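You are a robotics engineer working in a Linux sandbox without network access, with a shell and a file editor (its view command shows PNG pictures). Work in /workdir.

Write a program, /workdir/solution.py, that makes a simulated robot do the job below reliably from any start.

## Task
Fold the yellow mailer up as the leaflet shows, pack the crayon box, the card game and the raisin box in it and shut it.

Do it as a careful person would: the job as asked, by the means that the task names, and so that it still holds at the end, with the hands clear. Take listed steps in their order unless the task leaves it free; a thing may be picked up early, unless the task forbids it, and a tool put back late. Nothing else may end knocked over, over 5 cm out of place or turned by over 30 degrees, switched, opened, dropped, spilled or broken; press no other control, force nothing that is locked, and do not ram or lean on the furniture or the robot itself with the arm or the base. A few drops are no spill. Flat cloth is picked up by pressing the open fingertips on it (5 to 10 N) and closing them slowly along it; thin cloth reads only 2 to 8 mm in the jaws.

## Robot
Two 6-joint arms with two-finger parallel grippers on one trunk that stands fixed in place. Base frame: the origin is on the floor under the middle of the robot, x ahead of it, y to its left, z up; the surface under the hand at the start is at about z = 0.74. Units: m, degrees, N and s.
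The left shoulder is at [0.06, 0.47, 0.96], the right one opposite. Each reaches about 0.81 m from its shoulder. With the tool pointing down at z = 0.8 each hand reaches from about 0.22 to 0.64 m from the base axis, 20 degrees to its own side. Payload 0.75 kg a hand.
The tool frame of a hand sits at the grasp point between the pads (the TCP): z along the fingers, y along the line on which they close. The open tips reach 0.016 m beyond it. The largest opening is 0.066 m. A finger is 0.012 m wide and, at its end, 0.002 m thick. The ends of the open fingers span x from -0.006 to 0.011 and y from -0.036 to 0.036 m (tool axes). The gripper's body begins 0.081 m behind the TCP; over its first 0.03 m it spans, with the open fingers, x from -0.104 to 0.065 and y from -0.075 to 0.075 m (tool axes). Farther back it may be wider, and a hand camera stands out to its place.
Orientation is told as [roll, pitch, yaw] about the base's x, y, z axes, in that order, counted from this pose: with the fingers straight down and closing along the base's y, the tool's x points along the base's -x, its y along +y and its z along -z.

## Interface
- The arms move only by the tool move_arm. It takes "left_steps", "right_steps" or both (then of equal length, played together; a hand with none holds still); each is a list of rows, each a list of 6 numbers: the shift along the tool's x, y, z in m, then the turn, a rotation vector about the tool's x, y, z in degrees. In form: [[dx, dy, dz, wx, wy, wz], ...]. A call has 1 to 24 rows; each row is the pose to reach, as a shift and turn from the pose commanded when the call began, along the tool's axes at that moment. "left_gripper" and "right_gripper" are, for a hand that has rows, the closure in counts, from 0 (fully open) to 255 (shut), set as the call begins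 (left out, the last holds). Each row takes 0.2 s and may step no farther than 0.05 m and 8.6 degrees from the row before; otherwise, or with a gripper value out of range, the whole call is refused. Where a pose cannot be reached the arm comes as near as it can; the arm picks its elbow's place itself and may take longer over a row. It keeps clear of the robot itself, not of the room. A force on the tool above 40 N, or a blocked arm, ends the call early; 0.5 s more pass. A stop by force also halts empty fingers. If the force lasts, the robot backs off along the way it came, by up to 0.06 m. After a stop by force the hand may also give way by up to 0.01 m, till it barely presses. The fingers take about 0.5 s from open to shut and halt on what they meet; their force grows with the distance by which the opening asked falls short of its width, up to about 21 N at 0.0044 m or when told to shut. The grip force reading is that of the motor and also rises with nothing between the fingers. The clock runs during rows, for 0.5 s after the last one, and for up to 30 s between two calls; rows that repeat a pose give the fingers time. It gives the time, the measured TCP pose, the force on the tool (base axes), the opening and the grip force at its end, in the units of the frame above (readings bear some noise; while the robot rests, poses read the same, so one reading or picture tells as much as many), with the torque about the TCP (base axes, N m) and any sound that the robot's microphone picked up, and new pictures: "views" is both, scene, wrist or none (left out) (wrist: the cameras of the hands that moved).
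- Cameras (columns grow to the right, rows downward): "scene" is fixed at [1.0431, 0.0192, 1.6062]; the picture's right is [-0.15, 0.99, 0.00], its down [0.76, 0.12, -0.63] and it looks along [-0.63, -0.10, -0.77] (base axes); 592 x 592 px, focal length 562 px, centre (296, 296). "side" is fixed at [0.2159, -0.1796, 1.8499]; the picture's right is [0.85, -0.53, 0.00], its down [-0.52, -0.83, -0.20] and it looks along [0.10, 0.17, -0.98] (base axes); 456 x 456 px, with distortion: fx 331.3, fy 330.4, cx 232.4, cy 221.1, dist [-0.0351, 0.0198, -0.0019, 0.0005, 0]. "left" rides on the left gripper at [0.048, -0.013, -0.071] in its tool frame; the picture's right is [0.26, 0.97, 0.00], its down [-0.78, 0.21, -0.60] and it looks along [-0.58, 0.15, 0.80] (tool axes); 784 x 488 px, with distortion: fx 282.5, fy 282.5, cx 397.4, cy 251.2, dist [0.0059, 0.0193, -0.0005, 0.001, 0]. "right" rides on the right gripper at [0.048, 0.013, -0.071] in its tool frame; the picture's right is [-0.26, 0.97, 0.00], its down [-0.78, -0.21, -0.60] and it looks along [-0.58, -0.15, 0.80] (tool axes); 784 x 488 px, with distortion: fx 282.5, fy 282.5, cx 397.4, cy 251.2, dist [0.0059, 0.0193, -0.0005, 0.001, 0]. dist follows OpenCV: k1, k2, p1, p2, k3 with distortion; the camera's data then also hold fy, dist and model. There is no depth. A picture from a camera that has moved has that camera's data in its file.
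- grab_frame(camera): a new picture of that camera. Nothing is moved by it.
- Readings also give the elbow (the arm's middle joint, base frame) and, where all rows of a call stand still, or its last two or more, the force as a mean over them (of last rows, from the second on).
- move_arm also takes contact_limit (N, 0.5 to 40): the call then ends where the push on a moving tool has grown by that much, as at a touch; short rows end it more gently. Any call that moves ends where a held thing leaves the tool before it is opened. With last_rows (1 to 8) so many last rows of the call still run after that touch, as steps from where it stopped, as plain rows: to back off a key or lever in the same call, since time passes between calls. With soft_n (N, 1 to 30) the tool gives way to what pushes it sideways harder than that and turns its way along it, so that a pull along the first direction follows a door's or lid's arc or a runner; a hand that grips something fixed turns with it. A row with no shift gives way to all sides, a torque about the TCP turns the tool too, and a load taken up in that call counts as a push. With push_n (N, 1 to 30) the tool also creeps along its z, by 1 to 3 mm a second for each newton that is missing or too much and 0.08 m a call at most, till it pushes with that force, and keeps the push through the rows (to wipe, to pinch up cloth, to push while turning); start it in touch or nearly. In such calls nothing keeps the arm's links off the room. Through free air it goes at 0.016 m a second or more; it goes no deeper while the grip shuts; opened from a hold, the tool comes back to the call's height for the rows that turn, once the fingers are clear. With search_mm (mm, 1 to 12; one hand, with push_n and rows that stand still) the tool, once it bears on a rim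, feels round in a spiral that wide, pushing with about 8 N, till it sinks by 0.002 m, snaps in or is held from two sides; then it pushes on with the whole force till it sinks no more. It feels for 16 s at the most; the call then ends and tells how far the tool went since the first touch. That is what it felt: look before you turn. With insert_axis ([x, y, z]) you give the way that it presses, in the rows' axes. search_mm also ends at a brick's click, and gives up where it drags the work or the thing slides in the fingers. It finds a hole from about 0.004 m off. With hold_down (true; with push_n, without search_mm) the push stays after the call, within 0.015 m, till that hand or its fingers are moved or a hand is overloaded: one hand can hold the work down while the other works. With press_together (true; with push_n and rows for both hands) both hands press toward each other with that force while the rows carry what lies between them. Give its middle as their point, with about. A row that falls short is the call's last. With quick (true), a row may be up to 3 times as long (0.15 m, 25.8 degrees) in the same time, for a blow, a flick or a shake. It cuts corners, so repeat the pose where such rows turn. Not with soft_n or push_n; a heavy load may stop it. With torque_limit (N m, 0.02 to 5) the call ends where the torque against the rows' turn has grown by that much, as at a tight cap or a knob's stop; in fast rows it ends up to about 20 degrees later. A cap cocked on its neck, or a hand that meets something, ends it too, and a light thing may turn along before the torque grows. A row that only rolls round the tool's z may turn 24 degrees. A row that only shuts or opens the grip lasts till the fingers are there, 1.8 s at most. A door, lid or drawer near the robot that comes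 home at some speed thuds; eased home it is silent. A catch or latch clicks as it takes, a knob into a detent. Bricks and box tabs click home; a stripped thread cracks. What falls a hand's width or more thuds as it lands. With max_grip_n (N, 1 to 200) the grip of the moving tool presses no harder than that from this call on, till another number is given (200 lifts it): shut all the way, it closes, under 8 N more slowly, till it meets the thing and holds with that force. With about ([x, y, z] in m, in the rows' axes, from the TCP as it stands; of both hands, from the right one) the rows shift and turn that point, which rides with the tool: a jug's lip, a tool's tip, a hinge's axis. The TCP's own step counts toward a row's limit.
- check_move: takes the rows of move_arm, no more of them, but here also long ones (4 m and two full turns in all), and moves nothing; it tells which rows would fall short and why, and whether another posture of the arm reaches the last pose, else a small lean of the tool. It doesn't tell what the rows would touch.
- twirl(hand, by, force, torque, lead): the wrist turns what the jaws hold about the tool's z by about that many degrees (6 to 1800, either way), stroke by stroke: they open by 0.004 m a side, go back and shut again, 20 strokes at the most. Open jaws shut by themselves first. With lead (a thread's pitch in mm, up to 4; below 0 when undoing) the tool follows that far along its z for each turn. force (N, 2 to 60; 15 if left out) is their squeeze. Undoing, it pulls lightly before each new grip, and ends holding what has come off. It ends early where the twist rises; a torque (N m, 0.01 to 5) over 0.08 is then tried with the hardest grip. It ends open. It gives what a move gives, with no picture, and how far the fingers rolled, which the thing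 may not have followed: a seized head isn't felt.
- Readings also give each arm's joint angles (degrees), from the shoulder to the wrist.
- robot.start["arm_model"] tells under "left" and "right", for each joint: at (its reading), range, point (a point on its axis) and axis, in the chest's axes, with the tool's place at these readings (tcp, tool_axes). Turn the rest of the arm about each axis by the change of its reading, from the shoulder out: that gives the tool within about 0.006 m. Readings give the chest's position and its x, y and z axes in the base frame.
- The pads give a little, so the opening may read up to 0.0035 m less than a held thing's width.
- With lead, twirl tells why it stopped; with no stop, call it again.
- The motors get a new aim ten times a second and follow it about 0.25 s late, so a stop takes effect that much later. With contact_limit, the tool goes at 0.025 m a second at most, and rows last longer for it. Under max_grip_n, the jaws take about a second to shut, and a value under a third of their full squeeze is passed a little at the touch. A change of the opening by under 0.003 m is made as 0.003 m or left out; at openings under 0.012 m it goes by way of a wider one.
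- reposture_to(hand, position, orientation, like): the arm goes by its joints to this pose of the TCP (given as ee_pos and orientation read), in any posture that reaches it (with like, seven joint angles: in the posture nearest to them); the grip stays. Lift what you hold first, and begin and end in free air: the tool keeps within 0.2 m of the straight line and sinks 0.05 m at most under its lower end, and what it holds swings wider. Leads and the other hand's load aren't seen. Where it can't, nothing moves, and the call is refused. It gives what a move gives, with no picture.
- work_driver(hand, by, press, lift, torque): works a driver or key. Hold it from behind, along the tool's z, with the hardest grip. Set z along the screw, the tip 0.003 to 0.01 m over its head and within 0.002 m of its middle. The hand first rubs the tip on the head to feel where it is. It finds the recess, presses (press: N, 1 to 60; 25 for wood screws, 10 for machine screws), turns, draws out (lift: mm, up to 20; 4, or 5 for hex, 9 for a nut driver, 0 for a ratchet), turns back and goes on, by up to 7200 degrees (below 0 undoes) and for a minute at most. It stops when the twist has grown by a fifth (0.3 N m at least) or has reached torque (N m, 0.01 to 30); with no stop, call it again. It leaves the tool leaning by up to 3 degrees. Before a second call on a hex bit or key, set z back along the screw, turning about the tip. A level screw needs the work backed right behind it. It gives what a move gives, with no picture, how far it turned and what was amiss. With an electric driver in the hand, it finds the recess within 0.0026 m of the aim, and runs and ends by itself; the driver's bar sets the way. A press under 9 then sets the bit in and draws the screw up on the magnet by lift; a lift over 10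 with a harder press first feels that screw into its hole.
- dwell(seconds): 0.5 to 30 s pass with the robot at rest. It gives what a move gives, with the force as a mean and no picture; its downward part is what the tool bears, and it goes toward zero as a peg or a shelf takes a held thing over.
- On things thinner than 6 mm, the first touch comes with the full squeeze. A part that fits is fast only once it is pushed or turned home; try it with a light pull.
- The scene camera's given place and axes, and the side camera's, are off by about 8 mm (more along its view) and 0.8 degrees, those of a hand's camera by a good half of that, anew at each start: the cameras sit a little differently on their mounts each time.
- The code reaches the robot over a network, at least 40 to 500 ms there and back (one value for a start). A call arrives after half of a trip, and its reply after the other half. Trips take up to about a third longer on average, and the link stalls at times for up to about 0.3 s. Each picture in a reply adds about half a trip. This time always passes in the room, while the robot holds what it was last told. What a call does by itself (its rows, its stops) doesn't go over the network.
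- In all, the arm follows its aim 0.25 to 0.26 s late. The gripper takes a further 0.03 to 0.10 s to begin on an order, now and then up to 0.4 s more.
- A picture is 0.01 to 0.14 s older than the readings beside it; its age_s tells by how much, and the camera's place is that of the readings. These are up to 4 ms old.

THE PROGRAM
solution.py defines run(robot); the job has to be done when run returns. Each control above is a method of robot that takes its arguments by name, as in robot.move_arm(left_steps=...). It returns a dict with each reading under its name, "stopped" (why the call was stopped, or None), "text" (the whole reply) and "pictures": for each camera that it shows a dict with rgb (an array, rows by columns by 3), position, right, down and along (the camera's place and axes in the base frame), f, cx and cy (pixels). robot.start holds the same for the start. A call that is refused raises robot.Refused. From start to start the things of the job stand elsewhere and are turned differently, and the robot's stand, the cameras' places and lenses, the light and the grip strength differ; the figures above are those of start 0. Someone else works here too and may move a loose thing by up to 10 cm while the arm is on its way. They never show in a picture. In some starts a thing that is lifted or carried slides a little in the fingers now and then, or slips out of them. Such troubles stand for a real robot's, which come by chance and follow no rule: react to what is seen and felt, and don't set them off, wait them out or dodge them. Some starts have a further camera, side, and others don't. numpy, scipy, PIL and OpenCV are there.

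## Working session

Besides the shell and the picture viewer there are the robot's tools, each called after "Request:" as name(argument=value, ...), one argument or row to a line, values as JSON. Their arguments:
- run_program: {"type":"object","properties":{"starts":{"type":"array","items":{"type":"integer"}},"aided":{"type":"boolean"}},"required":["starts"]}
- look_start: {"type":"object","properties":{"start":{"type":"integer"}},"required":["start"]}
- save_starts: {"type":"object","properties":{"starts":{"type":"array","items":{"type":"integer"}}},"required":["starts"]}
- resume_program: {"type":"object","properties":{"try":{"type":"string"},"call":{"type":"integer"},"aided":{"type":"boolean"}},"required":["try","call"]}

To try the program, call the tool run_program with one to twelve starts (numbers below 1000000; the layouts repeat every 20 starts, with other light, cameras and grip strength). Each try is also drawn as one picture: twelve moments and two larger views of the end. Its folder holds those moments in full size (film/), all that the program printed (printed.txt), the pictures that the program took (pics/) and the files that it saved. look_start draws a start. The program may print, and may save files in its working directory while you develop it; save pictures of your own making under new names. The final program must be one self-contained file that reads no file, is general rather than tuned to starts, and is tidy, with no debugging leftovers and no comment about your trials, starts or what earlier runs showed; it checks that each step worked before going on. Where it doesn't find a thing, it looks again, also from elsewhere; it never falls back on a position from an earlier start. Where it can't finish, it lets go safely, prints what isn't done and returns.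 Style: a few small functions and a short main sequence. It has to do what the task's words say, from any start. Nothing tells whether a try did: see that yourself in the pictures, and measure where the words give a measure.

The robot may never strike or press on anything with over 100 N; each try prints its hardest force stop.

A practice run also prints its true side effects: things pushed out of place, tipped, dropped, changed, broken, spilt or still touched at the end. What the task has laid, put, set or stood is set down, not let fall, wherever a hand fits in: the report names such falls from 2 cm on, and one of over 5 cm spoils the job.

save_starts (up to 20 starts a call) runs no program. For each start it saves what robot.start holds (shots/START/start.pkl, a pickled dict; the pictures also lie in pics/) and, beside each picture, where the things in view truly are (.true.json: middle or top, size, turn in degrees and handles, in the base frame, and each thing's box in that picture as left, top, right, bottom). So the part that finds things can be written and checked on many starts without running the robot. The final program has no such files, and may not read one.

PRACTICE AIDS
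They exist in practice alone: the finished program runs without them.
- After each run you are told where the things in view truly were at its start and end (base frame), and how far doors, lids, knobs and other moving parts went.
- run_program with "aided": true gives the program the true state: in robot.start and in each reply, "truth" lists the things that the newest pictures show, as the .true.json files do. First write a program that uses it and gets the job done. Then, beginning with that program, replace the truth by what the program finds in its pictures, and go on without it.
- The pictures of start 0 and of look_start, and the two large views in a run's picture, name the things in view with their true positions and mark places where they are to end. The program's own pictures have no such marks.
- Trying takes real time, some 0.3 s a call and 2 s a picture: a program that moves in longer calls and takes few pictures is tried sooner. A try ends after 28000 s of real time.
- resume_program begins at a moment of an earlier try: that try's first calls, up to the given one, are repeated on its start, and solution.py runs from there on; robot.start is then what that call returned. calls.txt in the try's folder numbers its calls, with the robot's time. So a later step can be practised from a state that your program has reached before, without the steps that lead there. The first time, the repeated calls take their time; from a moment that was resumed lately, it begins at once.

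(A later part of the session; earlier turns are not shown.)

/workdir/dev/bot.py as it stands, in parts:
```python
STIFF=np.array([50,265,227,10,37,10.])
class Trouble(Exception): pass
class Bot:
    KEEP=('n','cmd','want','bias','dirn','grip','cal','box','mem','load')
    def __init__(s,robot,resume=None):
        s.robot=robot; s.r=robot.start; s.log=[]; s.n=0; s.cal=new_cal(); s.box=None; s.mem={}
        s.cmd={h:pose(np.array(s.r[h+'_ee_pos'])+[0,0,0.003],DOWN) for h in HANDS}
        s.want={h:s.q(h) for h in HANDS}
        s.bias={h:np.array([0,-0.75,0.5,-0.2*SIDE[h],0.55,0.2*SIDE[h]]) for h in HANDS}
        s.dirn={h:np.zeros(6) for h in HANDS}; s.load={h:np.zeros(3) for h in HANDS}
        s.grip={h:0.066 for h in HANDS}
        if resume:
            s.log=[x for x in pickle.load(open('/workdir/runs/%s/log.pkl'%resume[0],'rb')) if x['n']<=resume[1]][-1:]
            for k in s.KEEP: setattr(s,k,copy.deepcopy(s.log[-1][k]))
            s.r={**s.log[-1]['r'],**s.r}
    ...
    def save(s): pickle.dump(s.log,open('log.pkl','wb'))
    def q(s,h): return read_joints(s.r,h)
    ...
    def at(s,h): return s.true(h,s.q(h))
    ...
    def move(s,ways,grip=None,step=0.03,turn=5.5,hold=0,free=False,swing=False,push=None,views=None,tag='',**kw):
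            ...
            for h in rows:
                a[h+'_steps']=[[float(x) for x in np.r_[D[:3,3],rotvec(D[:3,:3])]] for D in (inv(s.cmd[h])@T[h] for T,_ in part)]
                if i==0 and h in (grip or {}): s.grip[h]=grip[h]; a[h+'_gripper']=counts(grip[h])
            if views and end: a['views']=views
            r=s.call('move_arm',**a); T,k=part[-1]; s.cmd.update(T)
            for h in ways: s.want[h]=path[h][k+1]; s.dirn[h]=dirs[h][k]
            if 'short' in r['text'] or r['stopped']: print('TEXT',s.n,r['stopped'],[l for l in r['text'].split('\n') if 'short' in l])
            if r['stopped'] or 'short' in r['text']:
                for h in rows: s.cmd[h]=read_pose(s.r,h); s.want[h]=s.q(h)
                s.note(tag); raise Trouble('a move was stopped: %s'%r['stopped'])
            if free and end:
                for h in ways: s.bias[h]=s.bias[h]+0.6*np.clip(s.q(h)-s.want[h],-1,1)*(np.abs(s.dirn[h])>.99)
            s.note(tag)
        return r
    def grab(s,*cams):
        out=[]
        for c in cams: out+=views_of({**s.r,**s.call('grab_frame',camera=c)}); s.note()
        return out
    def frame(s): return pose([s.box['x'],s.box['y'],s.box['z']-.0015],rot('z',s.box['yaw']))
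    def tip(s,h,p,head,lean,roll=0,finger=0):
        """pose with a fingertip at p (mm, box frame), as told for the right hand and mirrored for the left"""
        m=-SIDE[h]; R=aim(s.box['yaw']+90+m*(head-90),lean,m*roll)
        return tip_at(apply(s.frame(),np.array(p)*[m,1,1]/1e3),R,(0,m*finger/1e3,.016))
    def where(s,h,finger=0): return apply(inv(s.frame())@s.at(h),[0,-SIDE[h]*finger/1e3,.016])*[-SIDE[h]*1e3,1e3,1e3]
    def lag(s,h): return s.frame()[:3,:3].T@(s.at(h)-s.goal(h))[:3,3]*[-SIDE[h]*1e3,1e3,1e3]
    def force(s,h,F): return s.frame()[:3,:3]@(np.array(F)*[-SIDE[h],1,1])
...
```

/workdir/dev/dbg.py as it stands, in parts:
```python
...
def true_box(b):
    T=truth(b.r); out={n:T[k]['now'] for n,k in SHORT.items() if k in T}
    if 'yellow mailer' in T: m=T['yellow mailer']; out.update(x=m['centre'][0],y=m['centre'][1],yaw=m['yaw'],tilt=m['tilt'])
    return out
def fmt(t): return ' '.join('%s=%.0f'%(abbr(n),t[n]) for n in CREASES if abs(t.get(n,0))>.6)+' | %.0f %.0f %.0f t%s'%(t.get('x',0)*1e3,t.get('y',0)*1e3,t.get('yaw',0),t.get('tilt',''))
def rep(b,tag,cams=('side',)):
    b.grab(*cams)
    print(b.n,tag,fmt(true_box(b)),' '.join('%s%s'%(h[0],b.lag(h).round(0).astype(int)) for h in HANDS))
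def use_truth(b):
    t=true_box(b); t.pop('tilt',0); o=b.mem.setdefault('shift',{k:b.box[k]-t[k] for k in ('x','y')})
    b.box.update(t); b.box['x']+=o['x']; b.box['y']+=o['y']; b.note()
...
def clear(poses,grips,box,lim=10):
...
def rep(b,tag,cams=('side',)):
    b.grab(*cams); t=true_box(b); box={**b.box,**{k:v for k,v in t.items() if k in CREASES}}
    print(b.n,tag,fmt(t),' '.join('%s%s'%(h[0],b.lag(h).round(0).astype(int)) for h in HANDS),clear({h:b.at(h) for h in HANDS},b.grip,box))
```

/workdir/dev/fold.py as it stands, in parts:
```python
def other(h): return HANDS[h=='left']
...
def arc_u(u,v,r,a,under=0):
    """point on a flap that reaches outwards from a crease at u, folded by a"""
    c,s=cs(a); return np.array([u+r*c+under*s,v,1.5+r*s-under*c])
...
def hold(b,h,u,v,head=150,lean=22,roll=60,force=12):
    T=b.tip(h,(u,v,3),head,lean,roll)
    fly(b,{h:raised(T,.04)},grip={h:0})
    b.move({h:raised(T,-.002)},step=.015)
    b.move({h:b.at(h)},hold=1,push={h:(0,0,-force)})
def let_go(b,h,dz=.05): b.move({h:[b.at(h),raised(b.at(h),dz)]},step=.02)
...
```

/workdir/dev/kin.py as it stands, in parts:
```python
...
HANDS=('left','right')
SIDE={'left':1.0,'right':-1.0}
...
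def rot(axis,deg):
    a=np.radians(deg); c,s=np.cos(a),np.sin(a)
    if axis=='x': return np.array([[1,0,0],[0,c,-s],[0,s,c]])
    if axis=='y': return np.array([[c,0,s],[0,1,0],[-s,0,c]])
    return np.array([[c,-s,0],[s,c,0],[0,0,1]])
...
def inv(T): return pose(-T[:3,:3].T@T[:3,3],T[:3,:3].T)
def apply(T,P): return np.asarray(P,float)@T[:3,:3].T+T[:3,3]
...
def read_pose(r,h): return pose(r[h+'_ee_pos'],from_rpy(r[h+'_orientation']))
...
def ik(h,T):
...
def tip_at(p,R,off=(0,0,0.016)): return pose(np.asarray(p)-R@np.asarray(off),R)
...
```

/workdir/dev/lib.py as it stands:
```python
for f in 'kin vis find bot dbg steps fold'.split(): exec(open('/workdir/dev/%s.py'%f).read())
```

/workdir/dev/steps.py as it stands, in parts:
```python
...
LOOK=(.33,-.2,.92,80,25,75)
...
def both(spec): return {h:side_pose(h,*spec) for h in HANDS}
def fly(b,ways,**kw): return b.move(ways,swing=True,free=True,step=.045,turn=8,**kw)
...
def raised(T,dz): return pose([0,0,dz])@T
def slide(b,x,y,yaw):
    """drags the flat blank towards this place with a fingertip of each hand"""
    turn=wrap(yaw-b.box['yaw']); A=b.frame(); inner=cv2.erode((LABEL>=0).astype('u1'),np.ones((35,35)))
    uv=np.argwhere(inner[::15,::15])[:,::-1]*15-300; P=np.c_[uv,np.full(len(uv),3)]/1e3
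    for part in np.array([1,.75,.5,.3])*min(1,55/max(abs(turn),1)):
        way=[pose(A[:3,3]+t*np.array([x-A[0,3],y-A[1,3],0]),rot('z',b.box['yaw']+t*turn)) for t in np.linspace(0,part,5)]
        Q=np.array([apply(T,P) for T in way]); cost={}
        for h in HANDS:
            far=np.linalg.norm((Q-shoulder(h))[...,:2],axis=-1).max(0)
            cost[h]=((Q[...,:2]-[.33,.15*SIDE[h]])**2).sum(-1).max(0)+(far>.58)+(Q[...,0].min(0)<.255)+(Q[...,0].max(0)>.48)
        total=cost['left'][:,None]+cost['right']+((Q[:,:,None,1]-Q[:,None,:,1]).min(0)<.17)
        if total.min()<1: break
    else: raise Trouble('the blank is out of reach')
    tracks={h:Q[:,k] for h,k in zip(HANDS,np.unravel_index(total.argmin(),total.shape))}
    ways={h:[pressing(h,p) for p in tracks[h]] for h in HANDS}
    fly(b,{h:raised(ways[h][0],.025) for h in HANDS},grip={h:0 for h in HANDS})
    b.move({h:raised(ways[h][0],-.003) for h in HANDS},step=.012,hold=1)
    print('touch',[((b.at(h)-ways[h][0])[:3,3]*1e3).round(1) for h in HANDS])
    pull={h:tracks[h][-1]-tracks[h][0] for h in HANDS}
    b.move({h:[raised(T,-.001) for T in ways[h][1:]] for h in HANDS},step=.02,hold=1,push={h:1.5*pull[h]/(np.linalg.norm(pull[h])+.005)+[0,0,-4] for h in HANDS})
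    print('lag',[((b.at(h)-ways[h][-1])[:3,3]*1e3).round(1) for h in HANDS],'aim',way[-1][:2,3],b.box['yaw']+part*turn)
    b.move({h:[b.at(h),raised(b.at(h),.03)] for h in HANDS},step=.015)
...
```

Request:
resume_program(
  try="011_start16",
  call=40,
  aided=true,
)

```text
start 16: the program ran to its end; ended at 101 s after 16 calls; force stops 0; side effects: parcel is still touched; picture: runs/016_start16/film.png
truly, at the start (base frame, m): yellow mailer middle [0.35, 0.145, 0.741], turned 146.0 degrees; crayon box middle [0.357, 0.363, 0.748], turned -25.0 degrees; yellow mailer inside top [0.348, 0.142, 0.743], turned 146.0 degrees; card game middle [0.551, -0.341, 0.749], turned -67.0 degrees; raisin box middle [0.368, -0.368, 0.749], turned 21.0 degrees; yellow mailer front wall middle [0.4, 0.219, 0.741], turned to 0.0 degrees (shut 90.0, open 0.0); yellow mailer left lid wing middle [0.344, -0.064, 0.741], turned to 0.0 degrees (shut 90.0, open 0.0); yellow mailer right front ear middle [0.299, 0.284, 0.741], turned to -0.0 degrees (shut 90.0, open 0.0); yellow mailer right outer wall middle [0.241, 0.218, 0.741], turned to -0.0 degrees (shut 90.0, open 0.0); yellow mailer left front ear middle [0.499, 0.151, 0.741], turned to -0.0 degrees (shut 90.0, open 0.0); yellow mailer back wall middle [0.301, 0.071, 0.741], turned to -0.0 degrees (shut 90.0, open 0.0); yellow mailer tuck flap middle [0.206, -0.072, 0.741], turned to -0.0 degrees (shut 90.0, open 0.0); yellow mailer left outer wall middle [0.459, 0.072, 0.741], turned to -0.0 degrees (shut 90.0, open 0.0); yellow mailer right wall top middle [0.211, 0.238, 0.741], turned to -0.0 degrees (shut 90.0, open 0.0); yellow mailer lid middle [0.252, -0.002, 0.741], turned to -0.0 degrees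 (shut 90.0, open 0.0); yellow mailer right back ear middle [0.202, 0.139, 0.741], turned to 0.0 degrees (shut 90.0, open 0.0)
truly, at the end (base frame, m): yellow mailer middle [0.303, 0.006, 0.741], turned -91.0 degrees; crayon box middle [0.357, 0.363, 0.748], turned -25.0 degrees; yellow mailer inside top [0.307, 0.006, 0.743], turned -91.0 degrees; card game middle [0.551, -0.341, 0.749], turned -67.0 degrees; raisin box middle [0.368, -0.368, 0.749], turned 21.0 degrees; yellow mailer right back ear middle [0.388, -0.115, 0.747], turned to 13.5 degrees (shut 90.0, open 0.0); yellow mailer front wall middle [0.215, 0.008, 0.742], turned to 0.0 degrees (shut 90.0, open 0.0); yellow mailer left outer wall middle [0.306, 0.137, 0.742], turned to 0.1 degrees (shut 90.0, open 0.0); yellow mailer left front ear middle [0.218, 0.128, 0.742], turned to 0.1 degrees (shut 90.0, open 0.0); yellow mailer right wall top middle [0.3, -0.161, 0.742], turned to 0.1 degrees (shut 90.0, open 0.0); yellow mailer right outer wall middle [0.301, -0.125, 0.742], turned to 0.0 degrees (shut 90.0, open 0.0); yellow mailer back wall middle [0.393, 0.004, 0.741], turned to -0.0 degrees (shut 90.0, open 0.0); yellow mailer right inner wall middle [0.299, -0.196, 0.742], turned to 0.0 degrees (shut 90.0, open 0.0); yellow mailer right lid wing middle [0.478, -0.109, 0.742], turned to 0.0 degrees (shut 90.0, open 0.0); yellow mailer left wall top middle [0.307, 0.173, 0.742], turned to 0.2 degrees (shut 90.0, open 0.0); yellow mailer left back ear middle [0.394, 0.124, 0.742], turned to 0.0 degrees (shut 90.0, open 0.0)
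truly, parts that move: yellow mailer front wall turns from 90 (shut) to 0 (open) degrees: 0 at the start, 0 to 0 on the way, 0 at the end; yellow mailer left lid wing turns from 90 (shut) to 0 (open) degrees: 0 at the start, 0 to 0 on the way, 0 at the end; yellow mailer right front ear turns from 90 (shut) to 0 (open) degrees: -0 at the start, -0 to -0 on the way, 0 at the end; yellow mailer right outer wall turns from 90 (shut) to 0 (open) degrees: -0 at the start, -0 to -0 on the way, 0 at the end; yellow mailer left front ear turns from 90 (shut) to 0 (open) degrees: -0 at the start, -0 to 0.1 on the way, 0.1 at the end; yellow mailer back wall turns from 90 (shut) to 0 (open) degrees: -0 at the start, -0 to -0 on the way, -0 at the end; yellow mailer tuck flap turns from 90 (shut) to 0 (open) degrees: -0 at the start, -0 to -0 on the way, -0 at the end; yellow mailer left outer wall turns from 90 (shut) to 0 (open) degrees: -0 at the start, -0 to 0.1 on the way, 0.1 at the end
44 held  | 304 2 -92 t0 l[ 2 -1  0] r[ 1  1 -2] 
pry 6 45 land [156.3  84.5   1.1] at [151.1  86.8   1.7] [145.4  84.    3.3] edge [147.   84.    1.5]
50   a6 [143.7  85.1   9.8] RBE=10 | 303 6 -91 t0 l[ 5 -2  0] r[-2  2  3] 
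52   a15 [141.3  85.1  19.8] RBE=21 | 303 6 -91 t0 l[ 5 -2  0] r[-3  2  5] 
54   a30 [121.8  71.5  35. ] RBE=14 | 303 6 -91 t0 l[ 5 -2  0] r[-17 -12   8] 
56 off RBE=14 | 303 6 -91 t0 l[ 5 -2  0] r[1 0 0]
```

```bash
cd /workdir/dev; cat > e1.py <<'E'
def pry2(b,h,point,head,lean,top,N,gap=.06,speed=.004,down=2,N0=3.5):
    f=-gap*500; at=lambda p:b.tip(h,p,head,lean,90,f); inward=lambda a,n:b.force(h,(point(-1,a)-point(0,a))*n)
    fly(b,{h:at(point(9,0)+[0,0,25])},grip={h:gap})
    b.move({h:at(point(9,0)-[0,0,3.5])},step=.012,hold=1)
    p=b.where(h,f); dz=np.array([0,0,p[2]-1.5])
    b.move({h:at(point(-2,0)+dz)},step=.004,hold=1,push={h:inward(0,N0)-[0,0,3]})
    p1=b.where(h,f)
    b.move({h:b.at(h)},hold=2,push={h:inward(0,N)-[0,0,down]})
    off=b.where(h,f)-point(0,0); print('pry',N,lean,'land',(p-point(0,0)).round(1),'at',(p1-point(0,0)).round(1),off.round(1))
    b.move({h:[at(point(0,k)+off) for k in np.linspace(0,top,5)[1:]]},step=speed,push={h:inward(0,N)},views='wrist')
    print('   top',fmt(true_box(b)),b.lag(h).round(0))
    b.move({h:at(point(22,top*.8))},step=.012)
def run(robot):
    b=Bot(robot,('011_start16',40))
    try:
        for h,N,lean in (('right',9,45),('left',9,30)):
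            hold(b,other(h),10,0,force=20); use_truth(b)
            for name,point in (('back ear',lambda r,a:arc_u(94.8,84,52.2+r,a)),('inner',lambda r,a:arc_u(170,25,62.8+r,a)),('wing',lambda r,a:arc_u(87,186,55.5+r,a))):
                try: pry2(b,h,point,180,lean,22,N); rep(b,'off'); use_truth(b)
                except Trouble as e: print(e)
            let_go(b,other(h)); fly(b,both(LOOK))
    finally: b.save()
E
./mk e1.py
```

```text
(no output)
```

Request:
resume_program(
  try="011_start16",
  call=40,
  aided=true,
)

```text
start 16: the program ran to its end; ended at 169 s after 50 calls; force stops 1, the hardest at 40 N; side effects: none; picture: runs/017_start16/film.png
truly, at the start (base frame, m): yellow mailer middle [0.35, 0.145, 0.741], turned 146.0 degrees; crayon box middle [0.357, 0.363, 0.748], turned -25.0 degrees; yellow mailer inside top [0.348, 0.142, 0.743], turned 146.0 degrees; card game middle [0.551, -0.341, 0.749], turned -67.0 degrees; raisin box middle [0.368, -0.368, 0.749], turned 21.0 degrees; yellow mailer front wall middle [0.4, 0.219, 0.741], turned to 0.0 degrees (shut 90.0, open 0.0); yellow mailer left lid wing middle [0.344, -0.064, 0.741], turned to 0.0 degrees (shut 90.0, open 0.0); yellow mailer right front ear middle [0.299, 0.284, 0.741], turned to -0.0 degrees (shut 90.0, open 0.0); yellow mailer right outer wall middle [0.241, 0.218, 0.741], turned to -0.0 degrees (shut 90.0, open 0.0); yellow mailer left front ear middle [0.499, 0.151, 0.741], turned to -0.0 degrees (shut 90.0, open 0.0); yellow mailer back wall middle [0.301, 0.071, 0.741], turned to -0.0 degrees (shut 90.0, open 0.0); yellow mailer tuck flap middle [0.206, -0.072, 0.741], turned to -0.0 degrees (shut 90.0, open 0.0); yellow mailer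 left outer wall middle [0.459, 0.072, 0.741], turned to -0.0 degrees (shut 90.0, open 0.0); yellow mailer right wall top middle [0.211, 0.238, 0.741], turned to -0.0 degrees (shut 90.0, open 0.0); yellow mailer lid middle [0.252, -0.002, 0.741], turned to -0.0 degrees (shut 90.0, open 0.0); yellow mailer right back ear middle [0.202, 0.139, 0.741], turned to 0.0 degrees (shut 90.0, open 0.0)
truly, at the end (base frame, m): yellow mailer middle [0.296, 0.025, 0.742], turned -89.0 degrees; crayon box middle [0.357, 0.363, 0.748], turned -25.0 degrees; yellow mailer inside top [0.3, 0.025, 0.743], turned -89.0 degrees; card game middle [0.551, -0.341, 0.749], turned -67.0 degrees; raisin box middle [0.368, -0.368, 0.749], turned 21.0 degrees; yellow mailer right inner wall middle [0.299, -0.177, 0.742], turned to 0.4 degrees (shut 90.0, open 0.0); yellow mailer left wall top middle [0.294, 0.192, 0.742], turned to -0.0 degrees (shut 90.0, open 0.0); yellow mailer right wall top middle [0.298, -0.142, 0.742], turned to 0.5 degrees (shut 90.0, open 0.0); yellow mailer left inner wall middle [0.294, 0.227, 0.742], turned to 0.0 degrees (shut 90.0, open 0.0); yellow mailer left outer wall middle [0.295, 0.156, 0.742], turned to 0.0 degrees (shut 90.0, open 0.0); yellow mailer left back ear middle [0.382, 0.146, 0.742], turned to 0.0 degrees (shut 90.0, open 0.0); yellow mailer right outer wall middle [0.298, -0.106, 0.742], turned to 0.0 degrees (shut 90.0, open 0.0); yellow mailer right back ear middle [0.385, -0.093, 0.749], turned to 18.1 degrees (shut 90.0, open 0.0); yellow mailer left front ear middle [0.207, 0.144, 0.742], turned to 0.1 degrees (shut 90.0, open 0.0); yellow mailer left lid wing middle [0.471, 0.138, 0.742], turned to 0.0 degrees (shut 90.0, open 0.0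); yellow mailer right front ear middle [0.21, -0.096, 0.742], turned to 0.0 degrees (shut 90.0, open 0.0)
truly, parts that move: yellow mailer front wall turns from 90 (shut) to 0 (open) degrees: 0 at the start, 0 to 0 on the way, 0 at the end; yellow mailer left lid wing turns from 90 (shut) to 0 (open) degrees: 0 at the start, 0 to 0 on the way, 0 at the end; yellow mailer right front ear turns from 90 (shut) to 0 (open) degrees: -0 at the start, -0 to -0 on the way, 0 at the end; yellow mailer right outer wall turns from 90 (shut) to 0 (open) degrees: -0 at the start, -0 to -0 on the way, 0 at the end; yellow mailer left front ear turns from 90 (shut) to 0 (open) degrees: -0 at the start, -0 to 0.1 on the way, 0.1 at the end; yellow mailer back wall turns from 90 (shut) to 0 (open) degrees: -0 at the start, -0 to 0.3 on the way, -0 at the end; yellow mailer tuck flap turns from 90 (shut) to 0 (open) degrees: -0 at the start, -0 to -0 on the way, 0 at the end; yellow mailer left outer wall turns from 90 (shut) to 0 (open) degrees: -0 at the start, -0 to 0.1 on the way, 0 at the end
pry 9 45 land [ 9.   1.  -0.1] at [6.1 2.9 0.1] [-2.5 -3.2  2.7]
   top RBE=45 | 303 6 -91 t0 [-12.   4.  16.]
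50 off RBE=18 | 303 6 -91 t0 l[ 6 -3  0] r[ 0 -1  2] 
pry 9 45 land [ 9.  -0.3 -0.6] at [ 3.6  2.  -0.2] [2.7 3.1 0.7]
TEXT 55 stopped in row 5 (left hand): the force on the tool passed its limit at 40 N (the readings are from after the stop); the commanded pose is now the measured one []
a move was stopped: stopped in row 5 (left hand): the force on the tool passed its limit at 40 N (the readings are from after the stop); the commanded pose is now the measured one
pry 9 45 land [ 8.4  2.8 -0.5] at [3.8 4.7 0. ] [-38.1 -21.4   6.9]
   top RBE=18 | 294 23 -89 t0 [-37. -26.  11.]
62 off RBE=18 | 294 23 -89 t0 l[ 7 -3  1] r[ 0  2 -1] 
pry 9 30 land [-7.4  6.1 12.7] at [-24.5  -1.9  28.3] [-62.4 -14.   55.1]
   top RBE=18 | 297 27 -89 t0 [-33. -12.  33.]
74 off RBE=18 | 297 27 -89 t0 l[-12   4  15] r[ 2  0 -1] 
pry 9 30 land [-4.   3.   2.6] at [-21.1  -0.5   9.9] [-52.9  -5.1  25.2]
   top RBE=18 | 297 26 -89 t0 [-26.  -3.  19.]
81 off RBE=18 | 297 26 -89 t0 l[-11   2   5] r[ 2 -1 -1] 
pry 9 30 land [-0.1  4.1  5.7] at [-25.7  -7.6  13.7] [-76.  -31.   29.9]
   top RBE=18 | 297 26 -89 t0 [-42. -20.  27.]
88 off RBE=18 | 297 26 -89 t0 l[-8  4 12] r[ 2 -1 -1]
```

```bash
cd /workdir/dev; python3 - <<'E'
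s=open('bot.py').read()
s=s.replace("""                for h in rows: s.cmd[h]=read_pose(s.r,h); s.want[h]=s.q(h)
""","""                for h in HANDS:
                    if h in rows or h in str(r['stopped']): s.cmd[h]=read_pose(s.r,h); s.want[h]=s.q(h); s.load[h]=np.zeros(3)
""")
open('bot.py','w').write(s)
s=open('e1.py').read()
s=s.replace("force=20","force=13").replace("('right',9,45),('left',9,30)","('right',8,45),('left',8,30)")
s=s.replace("b.lag(h).round(0))","b.lag(h).round(0),np.round(b.r[other(h)+'_contact_force']))")
open('e1.py','w').write(s)
E
./mk e1.py; grep -n "stop" ../runs/017_start16/calls.txt | head -3
```

```text
(no output)
```

Request:
resume_program(
  try="011_start16",
  call=40,
  aided=true,
)

```text
start 16: the program ran to its end; ended at 162 s after 52 calls; force stops 0; side effects: none; picture: runs/018_start16/film.png
truly, at the start (base frame, m): yellow mailer middle [0.35, 0.145, 0.741], turned 146.0 degrees; crayon box middle [0.357, 0.363, 0.748], turned -25.0 degrees; yellow mailer inside top [0.348, 0.142, 0.743], turned 146.0 degrees; card game middle [0.551, -0.341, 0.749], turned -67.0 degrees; raisin box middle [0.368, -0.368, 0.749], turned 21.0 degrees; yellow mailer front wall middle [0.4, 0.219, 0.741], turned to 0.0 degrees (shut 90.0, open 0.0); yellow mailer left lid wing middle [0.344, -0.064, 0.741], turned to 0.0 degrees (shut 90.0, open 0.0); yellow mailer right front ear middle [0.299, 0.284, 0.741], turned to -0.0 degrees (shut 90.0, open 0.0); yellow mailer right outer wall middle [0.241, 0.218, 0.741], turned to -0.0 degrees (shut 90.0, open 0.0); yellow mailer left front ear middle [0.499, 0.151, 0.741], turned to -0.0 degrees (shut 90.0, open 0.0); yellow mailer back wall middle [0.301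, 0.071, 0.741], turned to -0.0 degrees (shut 90.0, open 0.0); yellow mailer tuck flap middle [0.206, -0.072, 0.741], turned to -0.0 degrees (shut 90.0, open 0.0); yellow mailer left outer wall middle [0.459, 0.072, 0.741], turned to -0.0 degrees (shut 90.0, open 0.0); yellow mailer right wall top middle [0.211, 0.238, 0.741], turned to -0.0 degrees (shut 90.0, open 0.0); yellow mailer lid middle [0.252, -0.002, 0.741], turned to -0.0 degrees (shut 90.0, open 0.0); yellow mailer right back ear middle [0.202, 0.139, 0.741], turned to 0.0 degrees (shut 90.0, open 0.0)
truly, at the end (base frame, m): yellow mailer middle [0.308, 0.002, 0.742], turned -94.0 degrees; crayon box middle [0.357, 0.363, 0.748], turned -25.0 degrees; yellow mailer inside top [0.312, 0.002, 0.743], turned -94.0 degrees; card game middle [0.551, -0.341, 0.749], turned -67.0 degrees; raisin box middle [0.368, -0.368, 0.749], turned 21.0 degrees; yellow mailer left inner wall middle [0.322, 0.204, 0.742], turned to -0.2 degrees (shut 90.0, open 0.0); yellow mailer left wall top middle [0.32, 0.169, 0.742], turned to -0.2 degrees (shut 90.0, open 0.0); yellow mailer right inner wall middle [0.294, -0.199, 0.742], turned to -0.3 degrees (shut 90.0, open 0.0); yellow mailer right wall top middle [0.297, -0.164, 0.742], turned to -0.2 degrees (shut 90.0, open 0.0); yellow mailer left outer wall middle [0.317, 0.133, 0.742], turned to 0.2 degrees (shut 90.0, open 0.0); yellow mailer right outer wall middle [0.299, -0.128, 0.742], turned to 0.2 degrees (shut 90.0, open 0.0); yellow mailer right back ear middle [0.387, -0.123, 0.748], turned to 14.7 degrees (shut 90.0, open 0.0); yellow mailer left back ear middle [0.404, 0.116, 0.742], turned to 0.8 degrees (shut 90.0, open 0.0); yellow mailer left front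 ear middle [0.229, 0.128, 0.742], turned to 0.1 degrees (shut 90.0, open 0.0); yellow mailer right front ear middle [0.213, -0.111, 0.742], turned to 0.1 degrees (shut 90.0, open 0.0); yellow mailer right lid wing middle [0.477, -0.121, 0.742], turned to 0.0 degrees (shut 90.0, open 0.0)
truly, parts that move: yellow mailer front wall turns from 90 (shut) to 0 (open) degrees: 0 at the start, 0 to 0 on the way, 0 at the end; yellow mailer left lid wing turns from 90 (shut) to 0 (open) degrees: 0 at the start, 0 to 0.1 on the way, 0 at the end; yellow mailer right front ear turns from 90 (shut) to 0 (open) degrees: -0 at the start, -0 to 0.1 on the way, 0.1 at the end; yellow mailer right outer wall turns from 90 (shut) to 0 (open) degrees: -0 at the start, -0 to 0.8 on the way, 0.2 at the end; yellow mailer left front ear turns from 90 (shut) to 0 (open) degrees: -0 at the start, -0 to 0.1 on the way, 0.1 at the end; yellow mailer back wall turns from 90 (shut) to 0 (open) degrees: -0 at the start, -0 to 0.7 on the way, 0 at the end; yellow mailer tuck flap turns from 90 (shut) to 0 (open) degrees: -0 at the start, -0 to -0 on the way, 0 at the end; yellow mailer left outer wall turns from 90 (shut) to 0 (open) degrees: -0 at the start, -0 to 0.6 on the way, 0.2 at the end
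pry 8 45 land [ 9.8  0.6 -0.1] at [6.4 2.2 0.1] [-1.8 -2.7  2.3]
   top back=1 RBE=40 | 304 6 -91 t0 [-9.  2. 14.] [ 1. -2. 23.]
50 off RBE=15 | 304 6 -91 t0 l[ 5 -2  0] r[ 1 -1  0] 
pry 8 45 land [ 9.8 -1.8 -0.7] at [ 4.1  2.9 -0.4] [3.3 5.3 1. ]
   top RBE=15 RT=11 RI=13 | 305 8 -90 t0 [-3.  1.  5.] [ 0.  3. 23.]
57 off RBE=15 RO=1 | 305 8 -90 t0 l[ 7 -1  0] r[ 0 -1  1] 
pry 8 45 land [ 9.6  0.3 -0.6] at [ 4.6  2.6 -0.4] [-36.6 -25.7   6. ]
   top RBE=15 | 306 9 -88 t0 [-34. -24.   9.] [ 0.  2. 20.]
64 off RBE=15 | 306 9 -88 t0 l[7 0 0] r[ 0 -2 -3] 
pry 8 30 land [9.4 0.7 0.4] at [0.7 1.6 0.9] [-2.2  1.8  1.5]
   top LBE=1 RBE=15 | 306 9 -89 t0 [-24. -13.   8.] [ 1.  0. 22.]
76 off LBE=1 RBE=15 | 306 9 -89 t0 l[-1  0  1] r[ 4 -1  0] 
pry 8 30 land [10.8 -1.5 -0.2] at [2.4 1.3 0.4] [0.7 1.7 1.8]
   top LBE=1 RBE=15 | 306 7 -89 t0 [-18.  -8.   6.] [ 1. -1. 23.]
83 off LBE=1 RBE=15 | 306 7 -89 t0 l[0 0 2] r[ 6 -1  0] 
pry 8 30 land [ 8.7  1.2 -0.2] at [-0.2  1.9  0.2] [-43.6 -23.1   5.5]
   top LBE=1 RBE=15 | 309 4 -94 t0 [-37. -23.   9.] [ 0. -2. 23.]
90 off LBE=1 RBE=15 | 309 4 -94 t0 l[ 0  1 -1] r[7 1 0]
```

```bash
cd /workdir/dev; cat > e1.py <<'E'
def pry2(b,h,point,head,lean,top,N,gap=.05,speed=.004,down=5):
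    f=-gap*500; at=lambda p:b.tip(h,p,head,lean,90,f); inward=lambda a,n:b.force(h,(point(-1,a)-point(0,a))*n)
    fly(b,{h:at(point(8,0)+[0,0,20])},grip={h:gap})
    b.move({h:at(point(8,0)-[0,0,3.5])},step=.012,hold=1)
    p=b.where(h,f); dz=np.array([0,0,p[2]-1.5])
    b.move({h:at(point(0,0)+dz)},step=.004,hold=2,push={h:inward(0,N)-[0,0,down]})
    off=b.where(h,f)-point(0,0); off0=off.copy(); off=np.array([0,0,off[2]])+off*[1,1,0]
    b.move({h:[at(point(0,k)+off) for k in np.linspace(0,top,5)[1:]]},step=speed,push={h:inward(0,N)},hold=1,views='wrist')
    t=true_box(b); A=np.radians(np.cumsum([t.get(h+' '+k,0) for k in ('outer','top','inner')]))
    print(b.n,h[0],'N',N,'lean',lean,'land',(p-point(0,0)).round(1),'at',off0.round(1),'card %.1f finger %.1f'%(np.sin(A)@[65,6.6,62.8],b.where(h,f)[2]-p[2]),b.lag(h).round(0))
    b.move({h:[b.at(h),at(point(15,top))]},step=.012)
def run(robot):
    b=Bot(robot,('011_start16',40))
    try:
        for h in ('right','left'):
            hold(b,other(h),10,0,force=12)
            for lean in (5,15,30,45,58):
                for N in (4,7):
                    b.grab('side'); use_truth(b)
                    try: pry2(b,h,lambda r,a:arc_u(170,15,62.8+r,a),180,lean,12,N)
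                    except Trouble as e: print(e)
            let_go(b,other(h)); fly(b,both(LOOK))
    finally: b.save()
E
./mk e1.py
```

```text
(no output)
```

Request:
resume_program(
  try="011_start16",
  call=40,
  aided=true,
)

```text
start 16: the program ran to its end; ended at 246 s after 119 calls; force stops 4, the hardest at 51 N; side effects: none; picture: runs/019_start16/film.png
truly, at the start (base frame, m): yellow mailer middle [0.35, 0.145, 0.741], turned 146.0 degrees; crayon box middle [0.357, 0.363, 0.748], turned -25.0 degrees; yellow mailer inside top [0.348, 0.142, 0.743], turned 146.0 degrees; card game middle [0.551, -0.341, 0.749], turned -67.0 degrees; raisin box middle [0.368, -0.368, 0.749], turned 21.0 degrees; yellow mailer front wall middle [0.4, 0.219, 0.741], turned to 0.0 degrees (shut 90.0, open 0.0); yellow mailer left lid wing middle [0.344, -0.064, 0.741], turned to 0.0 degrees (shut 90.0, open 0.0); yellow mailer right front ear middle [0.299, 0.284, 0.741], turned to -0.0 degrees (shut 90.0, open 0.0); yellow mailer right outer wall middle [0.241, 0.218, 0.741], turned to -0.0 degrees (shut 90.0, open 0.0); yellow mailer left front ear middle [0.499, 0.151, 0.741], turned to -0.0 degrees (shut 90.0, open 0.0); yellow mailer back wall middle [0.301, 0.071, 0.741], turned to -0.0 degrees (shut 90.0, open 0.0); yellow mailer tuck flap middle [0.206, -0.072, 0.741], turned to -0.0 degrees (shut 90.0, open 0.0); yellow mailer left outer wall middle [0.459, 0.072, 0.741], turned to -0.0 degrees (shut 90.0, open 0.0); yellow mailer right wall top middle [0.211, 0.238, 0.741], turned to -0.0 degrees (shut 90.0, open 0.0); yellow mailer lid middle [0.252, -0.002, 0.741], turned to -0.0 degrees (shut 90.0, open 0.0); yellow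 mailer right back ear middle [0.202, 0.139, 0.741], turned to 0.0 degrees (shut 90.0, open 0.0)
truly, at the end (base frame, m): yellow mailer middle [0.312, 0.082, 0.741], turned -100.0 degrees; crayon box middle [0.369, 0.352, 0.748], turned -23.0 degrees; yellow mailer inside top [0.316, 0.082, 0.743], turned -100.0 degrees; card game middle [0.551, -0.341, 0.749], turned -67.0 degrees; raisin box middle [0.368, -0.368, 0.749], turned 21.0 degrees; yellow mailer left outer wall middle [0.334, 0.211, 0.742], turned to 0.0 degrees (shut 90.0, open 0.0); yellow mailer left wall top middle [0.34, 0.247, 0.742], turned to -0.0 degrees (shut 90.0, open 0.0); yellow mailer left inner wall middle [0.346, 0.281, 0.742], turned to 0.0 degrees (shut 90.0, open 0.0); yellow mailer left front ear middle [0.246, 0.215, 0.742], turned to 0.0 degrees (shut 90.0, open 0.0); yellow mailer left back ear middle [0.419, 0.186, 0.742], turned to 0.0 degrees (shut 90.0, open 0.0); yellow mailer right inner wall middle [0.278, -0.117, 0.742], turned to -0.0 degrees (shut 90.0, open 0.0); yellow mailer right wall top middle [0.284, -0.082, 0.742], turned to 0.0 degrees (shut 90.0, open 0.0); yellow mailer front wall middle [0.225, 0.097, 0.742], turned to 0.0 degrees (shut 90.0, open 0.0); yellow mailer back wall middle [0.4, 0.067, 0.741], turned to -0.0 degrees (shut 90.0, open 0.0); yellow mailer right back ear middle [0.378, -0.051, 0.742], turned to 0.0 degrees (shut 90.0, open 0.0); yellow mailer left lid wing middle [0.505, 0.162, 0.742], turned to 0.0 degrees (shut 90.0, open 0.0)
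truly, parts that move: yellow mailer front wall turns from 90 (shut) to 0 (open) degrees: 0 at the start, 0 to 0 on the way, 0 at the end; yellow mailer left lid wing turns from 90 (shut) to 0 (open) degrees: 0 at the start, 0 to 0 on the way, 0 at the end; yellow mailer right front ear turns from 90 (shut) to 0 (open) degrees: -0 at the start, -0 to -0 on the way, 0 at the end; yellow mailer right outer wall turns from 90 (shut) to 0 (open) degrees: -0 at the start, -0 to 4.2 on the way, 0.1 at the end; yellow mailer left front ear turns from 90 (shut) to 0 (open) degrees: -0 at the start, -0 to 0.1 on the way, 0 at the end; yellow mailer back wall turns from 90 (shut) to 0 (open) degrees: -0 at the start, -0 to -0 on the way, -0 at the end; yellow mailer tuck flap turns from 90 (shut) to 0 (open) degrees: -0 at the start, -0 to -0 on the way, -0 at the end; yellow mailer left outer wall turns from 90 (shut) to 0 (open) degrees: -0 at the start, -0 to 0.1 on the way, 0 at the end
 stopped: stopped in row 4 (right hand): the force on the tool passed its limit at 40 N (the readings are from after the stop); the commanded pose is now the measured one
70 r N 4 lean 30 land [ 7.3  2.8 -0.5] at [-6.  -2.8 -0.3] card 2.4 finger 16.8 [-10.  -2.   4.]
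76 r N 7 lean 30 land [ 6.9  1.2 -0.4] at [-12.9  -8.6   0.1] card 0.0 finger 19.8 [-15.  -7.   7.]
82 r N 4 lean 45 land [ 6.8  1.7 -0.4] at [-4.8 -3.5  0. ] card 0.0 finger 20.7 [-10.  -1.   7.]
88 r N 7 lean 45 land [ 7.4  1.2 -0.2] at [-10.5  -7.7   2.8] card 0.0 finger 24.8 [-14.  -5.   9.]
94 r N 4 lean 58 land [ 6.8  1.1 -0. ] at [-4.8 -4.5 -0.1] card 0.2 finger 19.4 [-8. -4.  6.]
100 r N 7 lean 58 land [ 6.9 -0.3 -0.1] at [-6.4 -7.7  0.3] card 0.5 finger 21.6 [-11.  -6.   8.]
111 l N 4 lean 5 land [-2.6  6.   2.1] at [-22.    1.8   4.8] card 0.0 finger 25.9 [-23.   6.  12.]
117 l N 7 lean 5 land [1.  3.4 1.6] at [-30.2  -1.6   4.1] card 0.0 finger 24.7 [-32.   1.  11.]
123 l N 4 lean 15 land [2.6 1.5 1.5] at [-17.3  -5.1   2. ] card 0.0 finger 18.8 [-17.   0.   6.]
129 l N 7 lean 15 land [3.1 3.7 1.6] at [-25.1  -7.3   2.3] card 0.0 finger 19.5 [-25.  -3.   7.]
135 l N 4 lean 30 land [2.4 2.7 4.1] at [-14.2  -8.    2.7] card 0.0 finger 17.5 [-14.  -1.   6.]
141 l N 7 lean 30 land [0.4 3.5 5.2] at [-21.9 -11.    4.3] card 0.0 finger 20.9 [-24.  -1.   9.]
147 l N 4 lean 45 land [-1.2  2.8  8.7] at [-7.4 -3.8  9.9] card 0.0 finger 18.8 [-12.  -3.   5.]
TEXT 151 stopped in row 3 (left hand): the force on the tool passed its limit at 40 N (the readings are from after the stop); the commanded pose is now the measured one []
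a move was stopped: stopped in row 3 (left hand): the force on the tool passed its limit at 40 N (the readings are from after the stop); the commanded pose is now the measured one
TEXT 154 stopped in row 3 (left hand): the force on the tool passed its limit at 50 N (the readings are from after the stop); the commanded pose is now the measured one []
a move was stopped: stopped in row 3 (left hand): the force on the tool passed its limit at 50 N (the readings are from after the stop); the commanded pose is now the measured one
TEXT 157 stopped in row 3 (left hand): the force on the tool passed its limit at 51 N (the readings are from after the stop); the commanded pose is now the measured one []
a move was stopped: stopped in row 3 (left hand): the force on the tool passed its limit at 51 N (the readings are from after the stop); the commanded pose is now the measured one
```

```bash
cd /workdir/dev; head -8 ../runs/019_start16/printed.txt | cut -c1-200; python3 - <<'E'
import pickle,numpy as np
np.set_printoptions(precision=1,suppress=True,linewidth=200)
for x in pickle.load(open('/workdir/runs/019_start16/log.pkl','rb')):
    if x['n']<66: r=x['r']; print(x['n'],np.array(r['right_ee_pos'])*1e3,r['right_contact_force'],x['load']['right'],(x['cmd']['right'][:3,3]*1e3),r['left_contact_force'])
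E
```

```text
48 r N 4 lean 5 land [ 6.4 -1.3 -1.3] at [ 5.1 -1.  -1.2] card 14.2 finger 14.6 [-5. -0.  2.]
54 r N 7 lean 5 land [ 4.8  0.9 -1.2] at [-1.   0.6 -1.1] card 14.6 finger 13.2 [-3.  1.  1.]
60 r N 4 lean 15 land [10.   0.4 -0.9] at [ 8.4  0.7 -0.7] card 15.4 finger 14.9 [-8. -2.  2.]
TEXT 65 stopped in row 4 (right hand): the force on the tool passed its limit at 40 N (the readings are from after the stop); the commanded pose is now the measured one []
a move was stopped: stopped in row 4 (right hand): the force on the tool passed its limit at 40 N (the readings are from after the stop); the commanded pose is now the measured one
70 r N 4 lean 30 land [ 7.3  2.8 -0.5] at [-6.  -2.8 -0.3] card 2.4 finger 16.8 [-10.  -2.   4.]
76 r N 7 lean 30 land [ 6.9  1.2 -0.4] at [-12.9  -8.6   0.1] card 0.0 finger 19.8 [-15.  -7.   7.]
82 r N 4 lean 45 land [ 6.8  1.7 -0.4] at [-4.8 -3.5  0. ] card 0.0 finger 20.7 [-10.  -1.   7.]
40 [ 331.4 -198.3  922.6] [6.4, 5.5, -2.8] [0. 0. 0.] [ 330.9 -199.4  928. ] [5.9, -5.2, -2.2]
41 [ 331.3 -198.4  922.4] [6.9, 4.9, -2.2] [0. 0. 0.] [ 330.9 -199.4  928. ] [-3.8, 5.7, 2.6]
42 [ 331.3 -198.3  922.4] [6.7, 5.6, -2.2] [0. 0. 0.] [ 330.9 -199.4  928. ] [-4.4, 8.4, 11.2]
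43 [ 331.3 -198.4  922.4] [6.2, 5.0, -1.6] [0. 0. 0.] [ 330.9 -199.4  928. ] [3.8, -7.9, 13.3]
44 [ 331.3 -198.4  922.4] [6.2, 5.0, -1.6] [0. 0. 0.] [ 330.9 -199.4  928. ] [3.8, -7.9, 13.3]
45 [ 310.9 -215.3  782. ] [1.4, 2.0, 3.5] [0. 0. 0.] [ 311.2 -217.   778.1] [3.4, -6.6, 13.9]
46 [ 310.  -214.8  759.9] [0.2, -0.6, 14.4] [0. 0. 0.] [ 311.2 -216.7  754.5] [3.3, -6.1, 14.1]
47 [ 311.5 -213.3  759.9] [-7.6, -18.3, 20.7] [ 0.1  4.  -5. ] [ 311.5 -195.2  758.8] [3.0, -6.5, 15.0]
48 [ 310.4 -206.4  775. ] [0.1, -4.3, -5.4] [0.1 4.  0. ] [ 315.7 -192.3  786.1] [2.3, -4.4, 16.4]
49 [ 312.2 -221.7  779.3] [5.3, 5.3, -6.3] [0. 0. 0.] [ 314.4 -221.5  783.8] [2.6, -4.2, 17.5]
50 [ 312.2 -221.7  779.3] [5.3, 5.3, -6.3] [0. 0. 0.] [ 314.4 -221.5  783.8] [2.6, -4.2, 17.5]
51 [ 311.3 -214.5  780.1] [-5.3, -5.0, 1.1] [0. 0. 0.] [ 314.6 -211.9  780.5] [2.4, -4.3, 16.1]
52 [ 312.3 -211.3  760.1] [-0.4, -0.6, 7.8] [0. 0. 0.] [ 313.  -212.6  756.2] [2.9, -5.7, 16.3]
53 [ 313.3 -205.8  760.6] [-3.0, -17.5, 12.9] [ 0.2  7.  -5. ] [ 309.2 -184.5  761.6] [1.9, -3.3, 16.9]
54 [ 313.  -201.2  773.8] [0.3, -13.4, -4.2] [0.2 7.  0. ] [ 314.3 -175.1  789.6] [0.2, 0.1, 21.2]
55 [ 311.  -219.7  779.1] [5.4, 4.1, -4.5] [0. 0. 0.] [ 314.1 -219.2  784.5] [0.8, -0.3, 19.4]
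56 [ 311.  -219.7  779.1] [5.4, 4.1, -4.5] [0. 0. 0.] [ 314.1 -219.2  784.5] [0.8, -0.3, 19.4]
57 [ 315.2 -214.2  788. ] [5.5, 4.5, -5.0] [0. 0. 0.] [ 317.8 -213.   792.9] [1.1, 0.0, 18.9]
58 [ 313.6 -216.   764.5] [-1.9, -3.6, 21.1] [0. 0. 0.] [ 313.7 -216.   758.1] [1.2, -2.8, 17.8]
59 [ 315.1 -214.2  764.6] [-10.2, -22.4, 25.2] [ 0.1  4.  -5. ] [ 312.5 -196.5  762.4] [-0.3, 0.3, 18.9]
60 [ 311.5 -205.1  780. ] [0.8, -2.6, -5.2] [0.1 4.  0. ] [ 319.1 -196.8  790.1] [-1.8, 5.4, 26.8]
61 [ 312.  -219.7  782.3] [4.4, 4.0, -5.6] [0. 0. 0.] [ 314.7 -219.3  787. ] [0.4, 0.1, 19.6]
62 [ 312.  -219.7  782.3] [4.4, 4.0, -5.6] [0. 0. 0.] [ 314.7 -219.3  787. ] [0.4, 0.1, 19.6]
63 [ 311.9 -213.6  786.9] [-1.7, -0.4, -6.4] [0. 0. 0.] [ 318.9 -207.6  794.3] [-0.2, 0.5, 18.7]
64 [ 312.5 -213.6  764.6] [-8.2, -9.4, 24.0] [0. 0. 0.] [ 315.8 -211.3  758.6] [0.5, -1.3, 17.4]
65 [ 314.  -213.2  764.4] [-1.2, -1.5, 2.5] [0. 0. 0.] [ 314.  -213.2  764.4] [0.1, 1.7, 3.4]
```

```bash
cd /workdir/dev
python3 - <<'E'
s=open('bot.py').read()
s=s.replace("""                for h in HANDS:
                    if h in rows or h in str(r['stopped']): s.cmd[h]=read_pose(s.r,h); s.want[h]=s.q(h); s.load[h]=np.zeros(3)
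""","""                for h in HANDS if r['stopped'] else rows: s.cmd[h]=read_pose(s.r,h); s.want[h]=s.q(h); s.load[h]=np.zeros(3)
""")
a=s.index("    def tip(s"); c=s.index("    def lag(s")
s=s[:a]+'''    def tip(s,h,p,lean=0,back=0,turn=0,finger=0):
        """pose with a fingertip at p (mm, box frame), as told for the right hand and mirrored for the left"""
        m=-SIDE[h]; R=np.diag([m,1,1])@rot('x',back)@rot('y',lean)@rot('z',turn)@ACROSS@np.diag([1,m,1])
        return tip_at(apply(s.frame(),np.array(p)*[m,1,1]/1e3),s.frame()[:3,:3]@R,(.004,m*finger/1e3,.016))
    def where(s,h,finger=0): return apply(inv(s.frame())@s.at(h),[.004,-SIDE[h]*finger/1e3,.016])*[-SIDE[h]*1e3,1e3,1e3]
'''+s[c:]
s=s.replace("STIFF=np.array([50,265,227,10,37,10.])\n","STIFF=np.array([50,265,227,10,37,10.])\nACROSS=np.array([[0,1,0],[1,0,0],[0,0,-1.]])\n",1)
open('bot.py','w').write(s)
E
cat > fold.py <<'E'
def other(h): return HANDS[h=='left']
def cs(a): return np.array([np.cos(np.radians(a)),np.sin(np.radians(a))])
def hold(b,h,u,v,lean=15,back=0,turn=0,force=11):
    T=b.tip(h,(u,v,3),lean,back,turn)
    fly(b,{h:raised(T,.04)},grip={h:0})
    b.move({h:raised(T,-.0015)},step=.015,hold=1)
    b.move({h:b.at(h)},hold=1,push={h:(0,0,-force)})
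def let_go(b,h,dz=.05): b.move({h:[b.at(h),raised(b.at(h),dz)]},step=.02)
def pry(b,h,hinge,out,length,gap=.06,**tilt):
    """starts a flat flap by the friction of one finger on its edge; gives the finger's pose for a place out from the hinge and up"""
    out=np.r_[out,0]; at=lambda r,z,gap=gap:b.tip(h,np.r_[hinge,z]+r*out,finger=gap*500,**tilt)
    fly(b,{h:at(length+7,22)},grip={h:gap})
    b.move({h:at(length+7,-1.5)},step=.012,hold=1)
    z=b.where(h,gap*500)[2]; f0=np.round(b.r[h+'_contact_force'])
    b.move({h:at(length,z)},step=.004,hold=1,push={h:b.force(h,-5*out-[0,0,1])})
    print('  pry',h,'z %.1f'%z,f0,np.round(b.r[h+'_contact_force']),(b.where(h,gap*500)-np.r_[hinge,0]-length*out).round(1))
    b.move({h:[at(*(length*cs(a)+[0,z])) for a in (8,16,24)]},step=.005,push={h:b.force(h,-5*out)})
    return at
def fold_back_ear(b,h):
    at=pry(b,h,(94.8,85),(1,0),52.2,lean=10); rep(b,'pried')
    b.move({h:[at(40,30),at(30,35)]},step=.006,push={h:b.force(h,(-2,0,0))}); rep(b,'50')
    b.move({h:[at(8,35,.045),at(-14,33,.03)]},grip={h:.03},step=.012,hold=1); rep(b,'115')
def crank_pose(b,h,a):
    c,s=cs(a)
    return b.tip(h,(94.8,56.5+42*c-33*s,1.5+42*s+33*c),0,a*.3)
def raise_back(b,h):
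    b.move({h:[b.tip(h,(96.3,92,34),5,finger=15),crank_pose(b,h,0)]},step=.012)
    b.move({},grip={h:0},hold=2); print('pinch',b.r[h+'_width'],b.r[h+'_finger_force'])
    for part in ((15,30),(45,60),(75,92)): b.move({h:[crank_pose(b,h,a) for a in part]},step=.01,hold=1); rep(b,'crank%d'%part[-1])
E
cat > e1.py <<'E'
def run(robot):
    b=Bot(robot,('011_start16',40))
    try:
        for h in HANDS:
            hold(b,other(h),35,-15,15,0,-40); b.grab('side'); use_truth(b)
            fold_back_ear(b,h)
            if h=='left':
                b.move({h:b.tip(h,(120,85,70),10,finger=15)}); let_go(b,other(h)); fly(b,both(LOOK)); rep(b,'free')
        raise_back(b,h)
        b.move({},grip={h:.03},hold=2); rep(b,'released')
    finally: b.save()
E
./mk e1.py
cat > chk.py <<'E'
exec(open('/workdir/dev/lib.py').read())
class Fake:
    def __init__(s,run,n): s.start=[x for x in pickle.load(open('/workdir/runs/%s/log.pkl'%run,'rb')) if x['n']<=n][-1]['r']
def load(run,n): return Bot(Fake(run,n),(run,n))
def show(b,poses,grips,**ang):
    box={**b.box,**{k.replace('_',' '):v for k,v in ang.items()}}
    print({h[0]:(None if ik(h,T) is None else ik(h,T).round(0)) for h,T in poses.items()},clear(poses,grips,box,12))
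E
python3 - <<'E'
exec(open('chk.py').read())
b=load('011_start16',40)
for t in (-60,-40,0,60,90,140):
  H=b.tip('left',(35,-15,3),15,0,t)
  show(b,{'left':H,'right':b.tip('right',(81,85,33),10,finger=15)},{'left':0,'right':.03})
  show(b,{'left':H,'right':crank_pose(b,'right',92)},{'left':0,'right':.003},back=92,right_back_ear=90,left_back_ear=57)
show(b,{'right':b.tip('right',(154,85,0),10,finger=30)},{'right':.06})
E
```

```text
{'l': array([-59.,  38.,  97., -15.,  34.,  75.]), 'r': array([  49.,   39.,   84.,    8.,   49., -134.])} hands:18
{'l': array([-59.,  38.,  97., -15.,  34.,  75.]), 'r': array([ 67.,  31., 106., -41.,  41., -80.])} l.rail~lid:1 r.d405~plate:0 hands:2
{'l': array([-59.,  37.,  97., -15.,  34.,  95.]), 'r': array([  49.,   39.,   84.,    8.,   49., -134.])} hands:25
{'l': array([-59.,  37.,  97., -15.,  34.,  95.]), 'r': array([ 67.,  31., 106., -41.,  41., -80.])} l.rail~lid:1 r.d405~plate:0 hands:8
{'l': array([-59.,  37.,  98., -15.,  33., 135.]), 'r': array([  49.,   39.,   84.,    8.,   49., -134.])} l.d405~plate:9
{'l': array([-59.,  37.,  98., -15.,  33., 135.]), 'r': array([ 67.,  31., 106., -41.,  41., -80.])} l.d405~plate:9 l.cam~lid:7 r.d405~plate:0 hands:8
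{'l': array([ -58.,   37.,   98.,  -15.,   33., -164.]), 'r': array([  49.,   39.,   84.,    8.,   49., -134.])} 
{'l': array([ -58.,   37.,   98.,  -15.,   33., -164.]), 'r': array([ 67.,  31., 106., -41.,  41., -80.])} l.rail~LW:0 r.d405~plate:0 hands:19
{'l': array([ -58.,   37.,   98.,  -15.,   33., -134.]), 'r': array([  49.,   39.,   84.,    8.,   49., -134.])} 
{'l': array([ -58.,   37.,   98.,  -15.,   33., -134.]), 'r': array([ 67.,  31., 106., -41.,  41., -80.])} l.rail~lid:1 r.d405~plate:0 hands:25
{'l': array([-58.,  37.,  97., -15.,  34., -84.]), 'r': array([  49.,   39.,   84.,    8.,   49., -134.])} hands:25
{'l': array([-58.,  37.,  97., -15.,  34., -84.]), 'r': array([ 67.,  31., 106., -41.,  41., -80.])} l.rail~lid:2 l.d405~LW:2 r.d405~plate:0 hands:13
{'r': array([  44.,   36.,   98.,   11.,   39., -142.])} 
```

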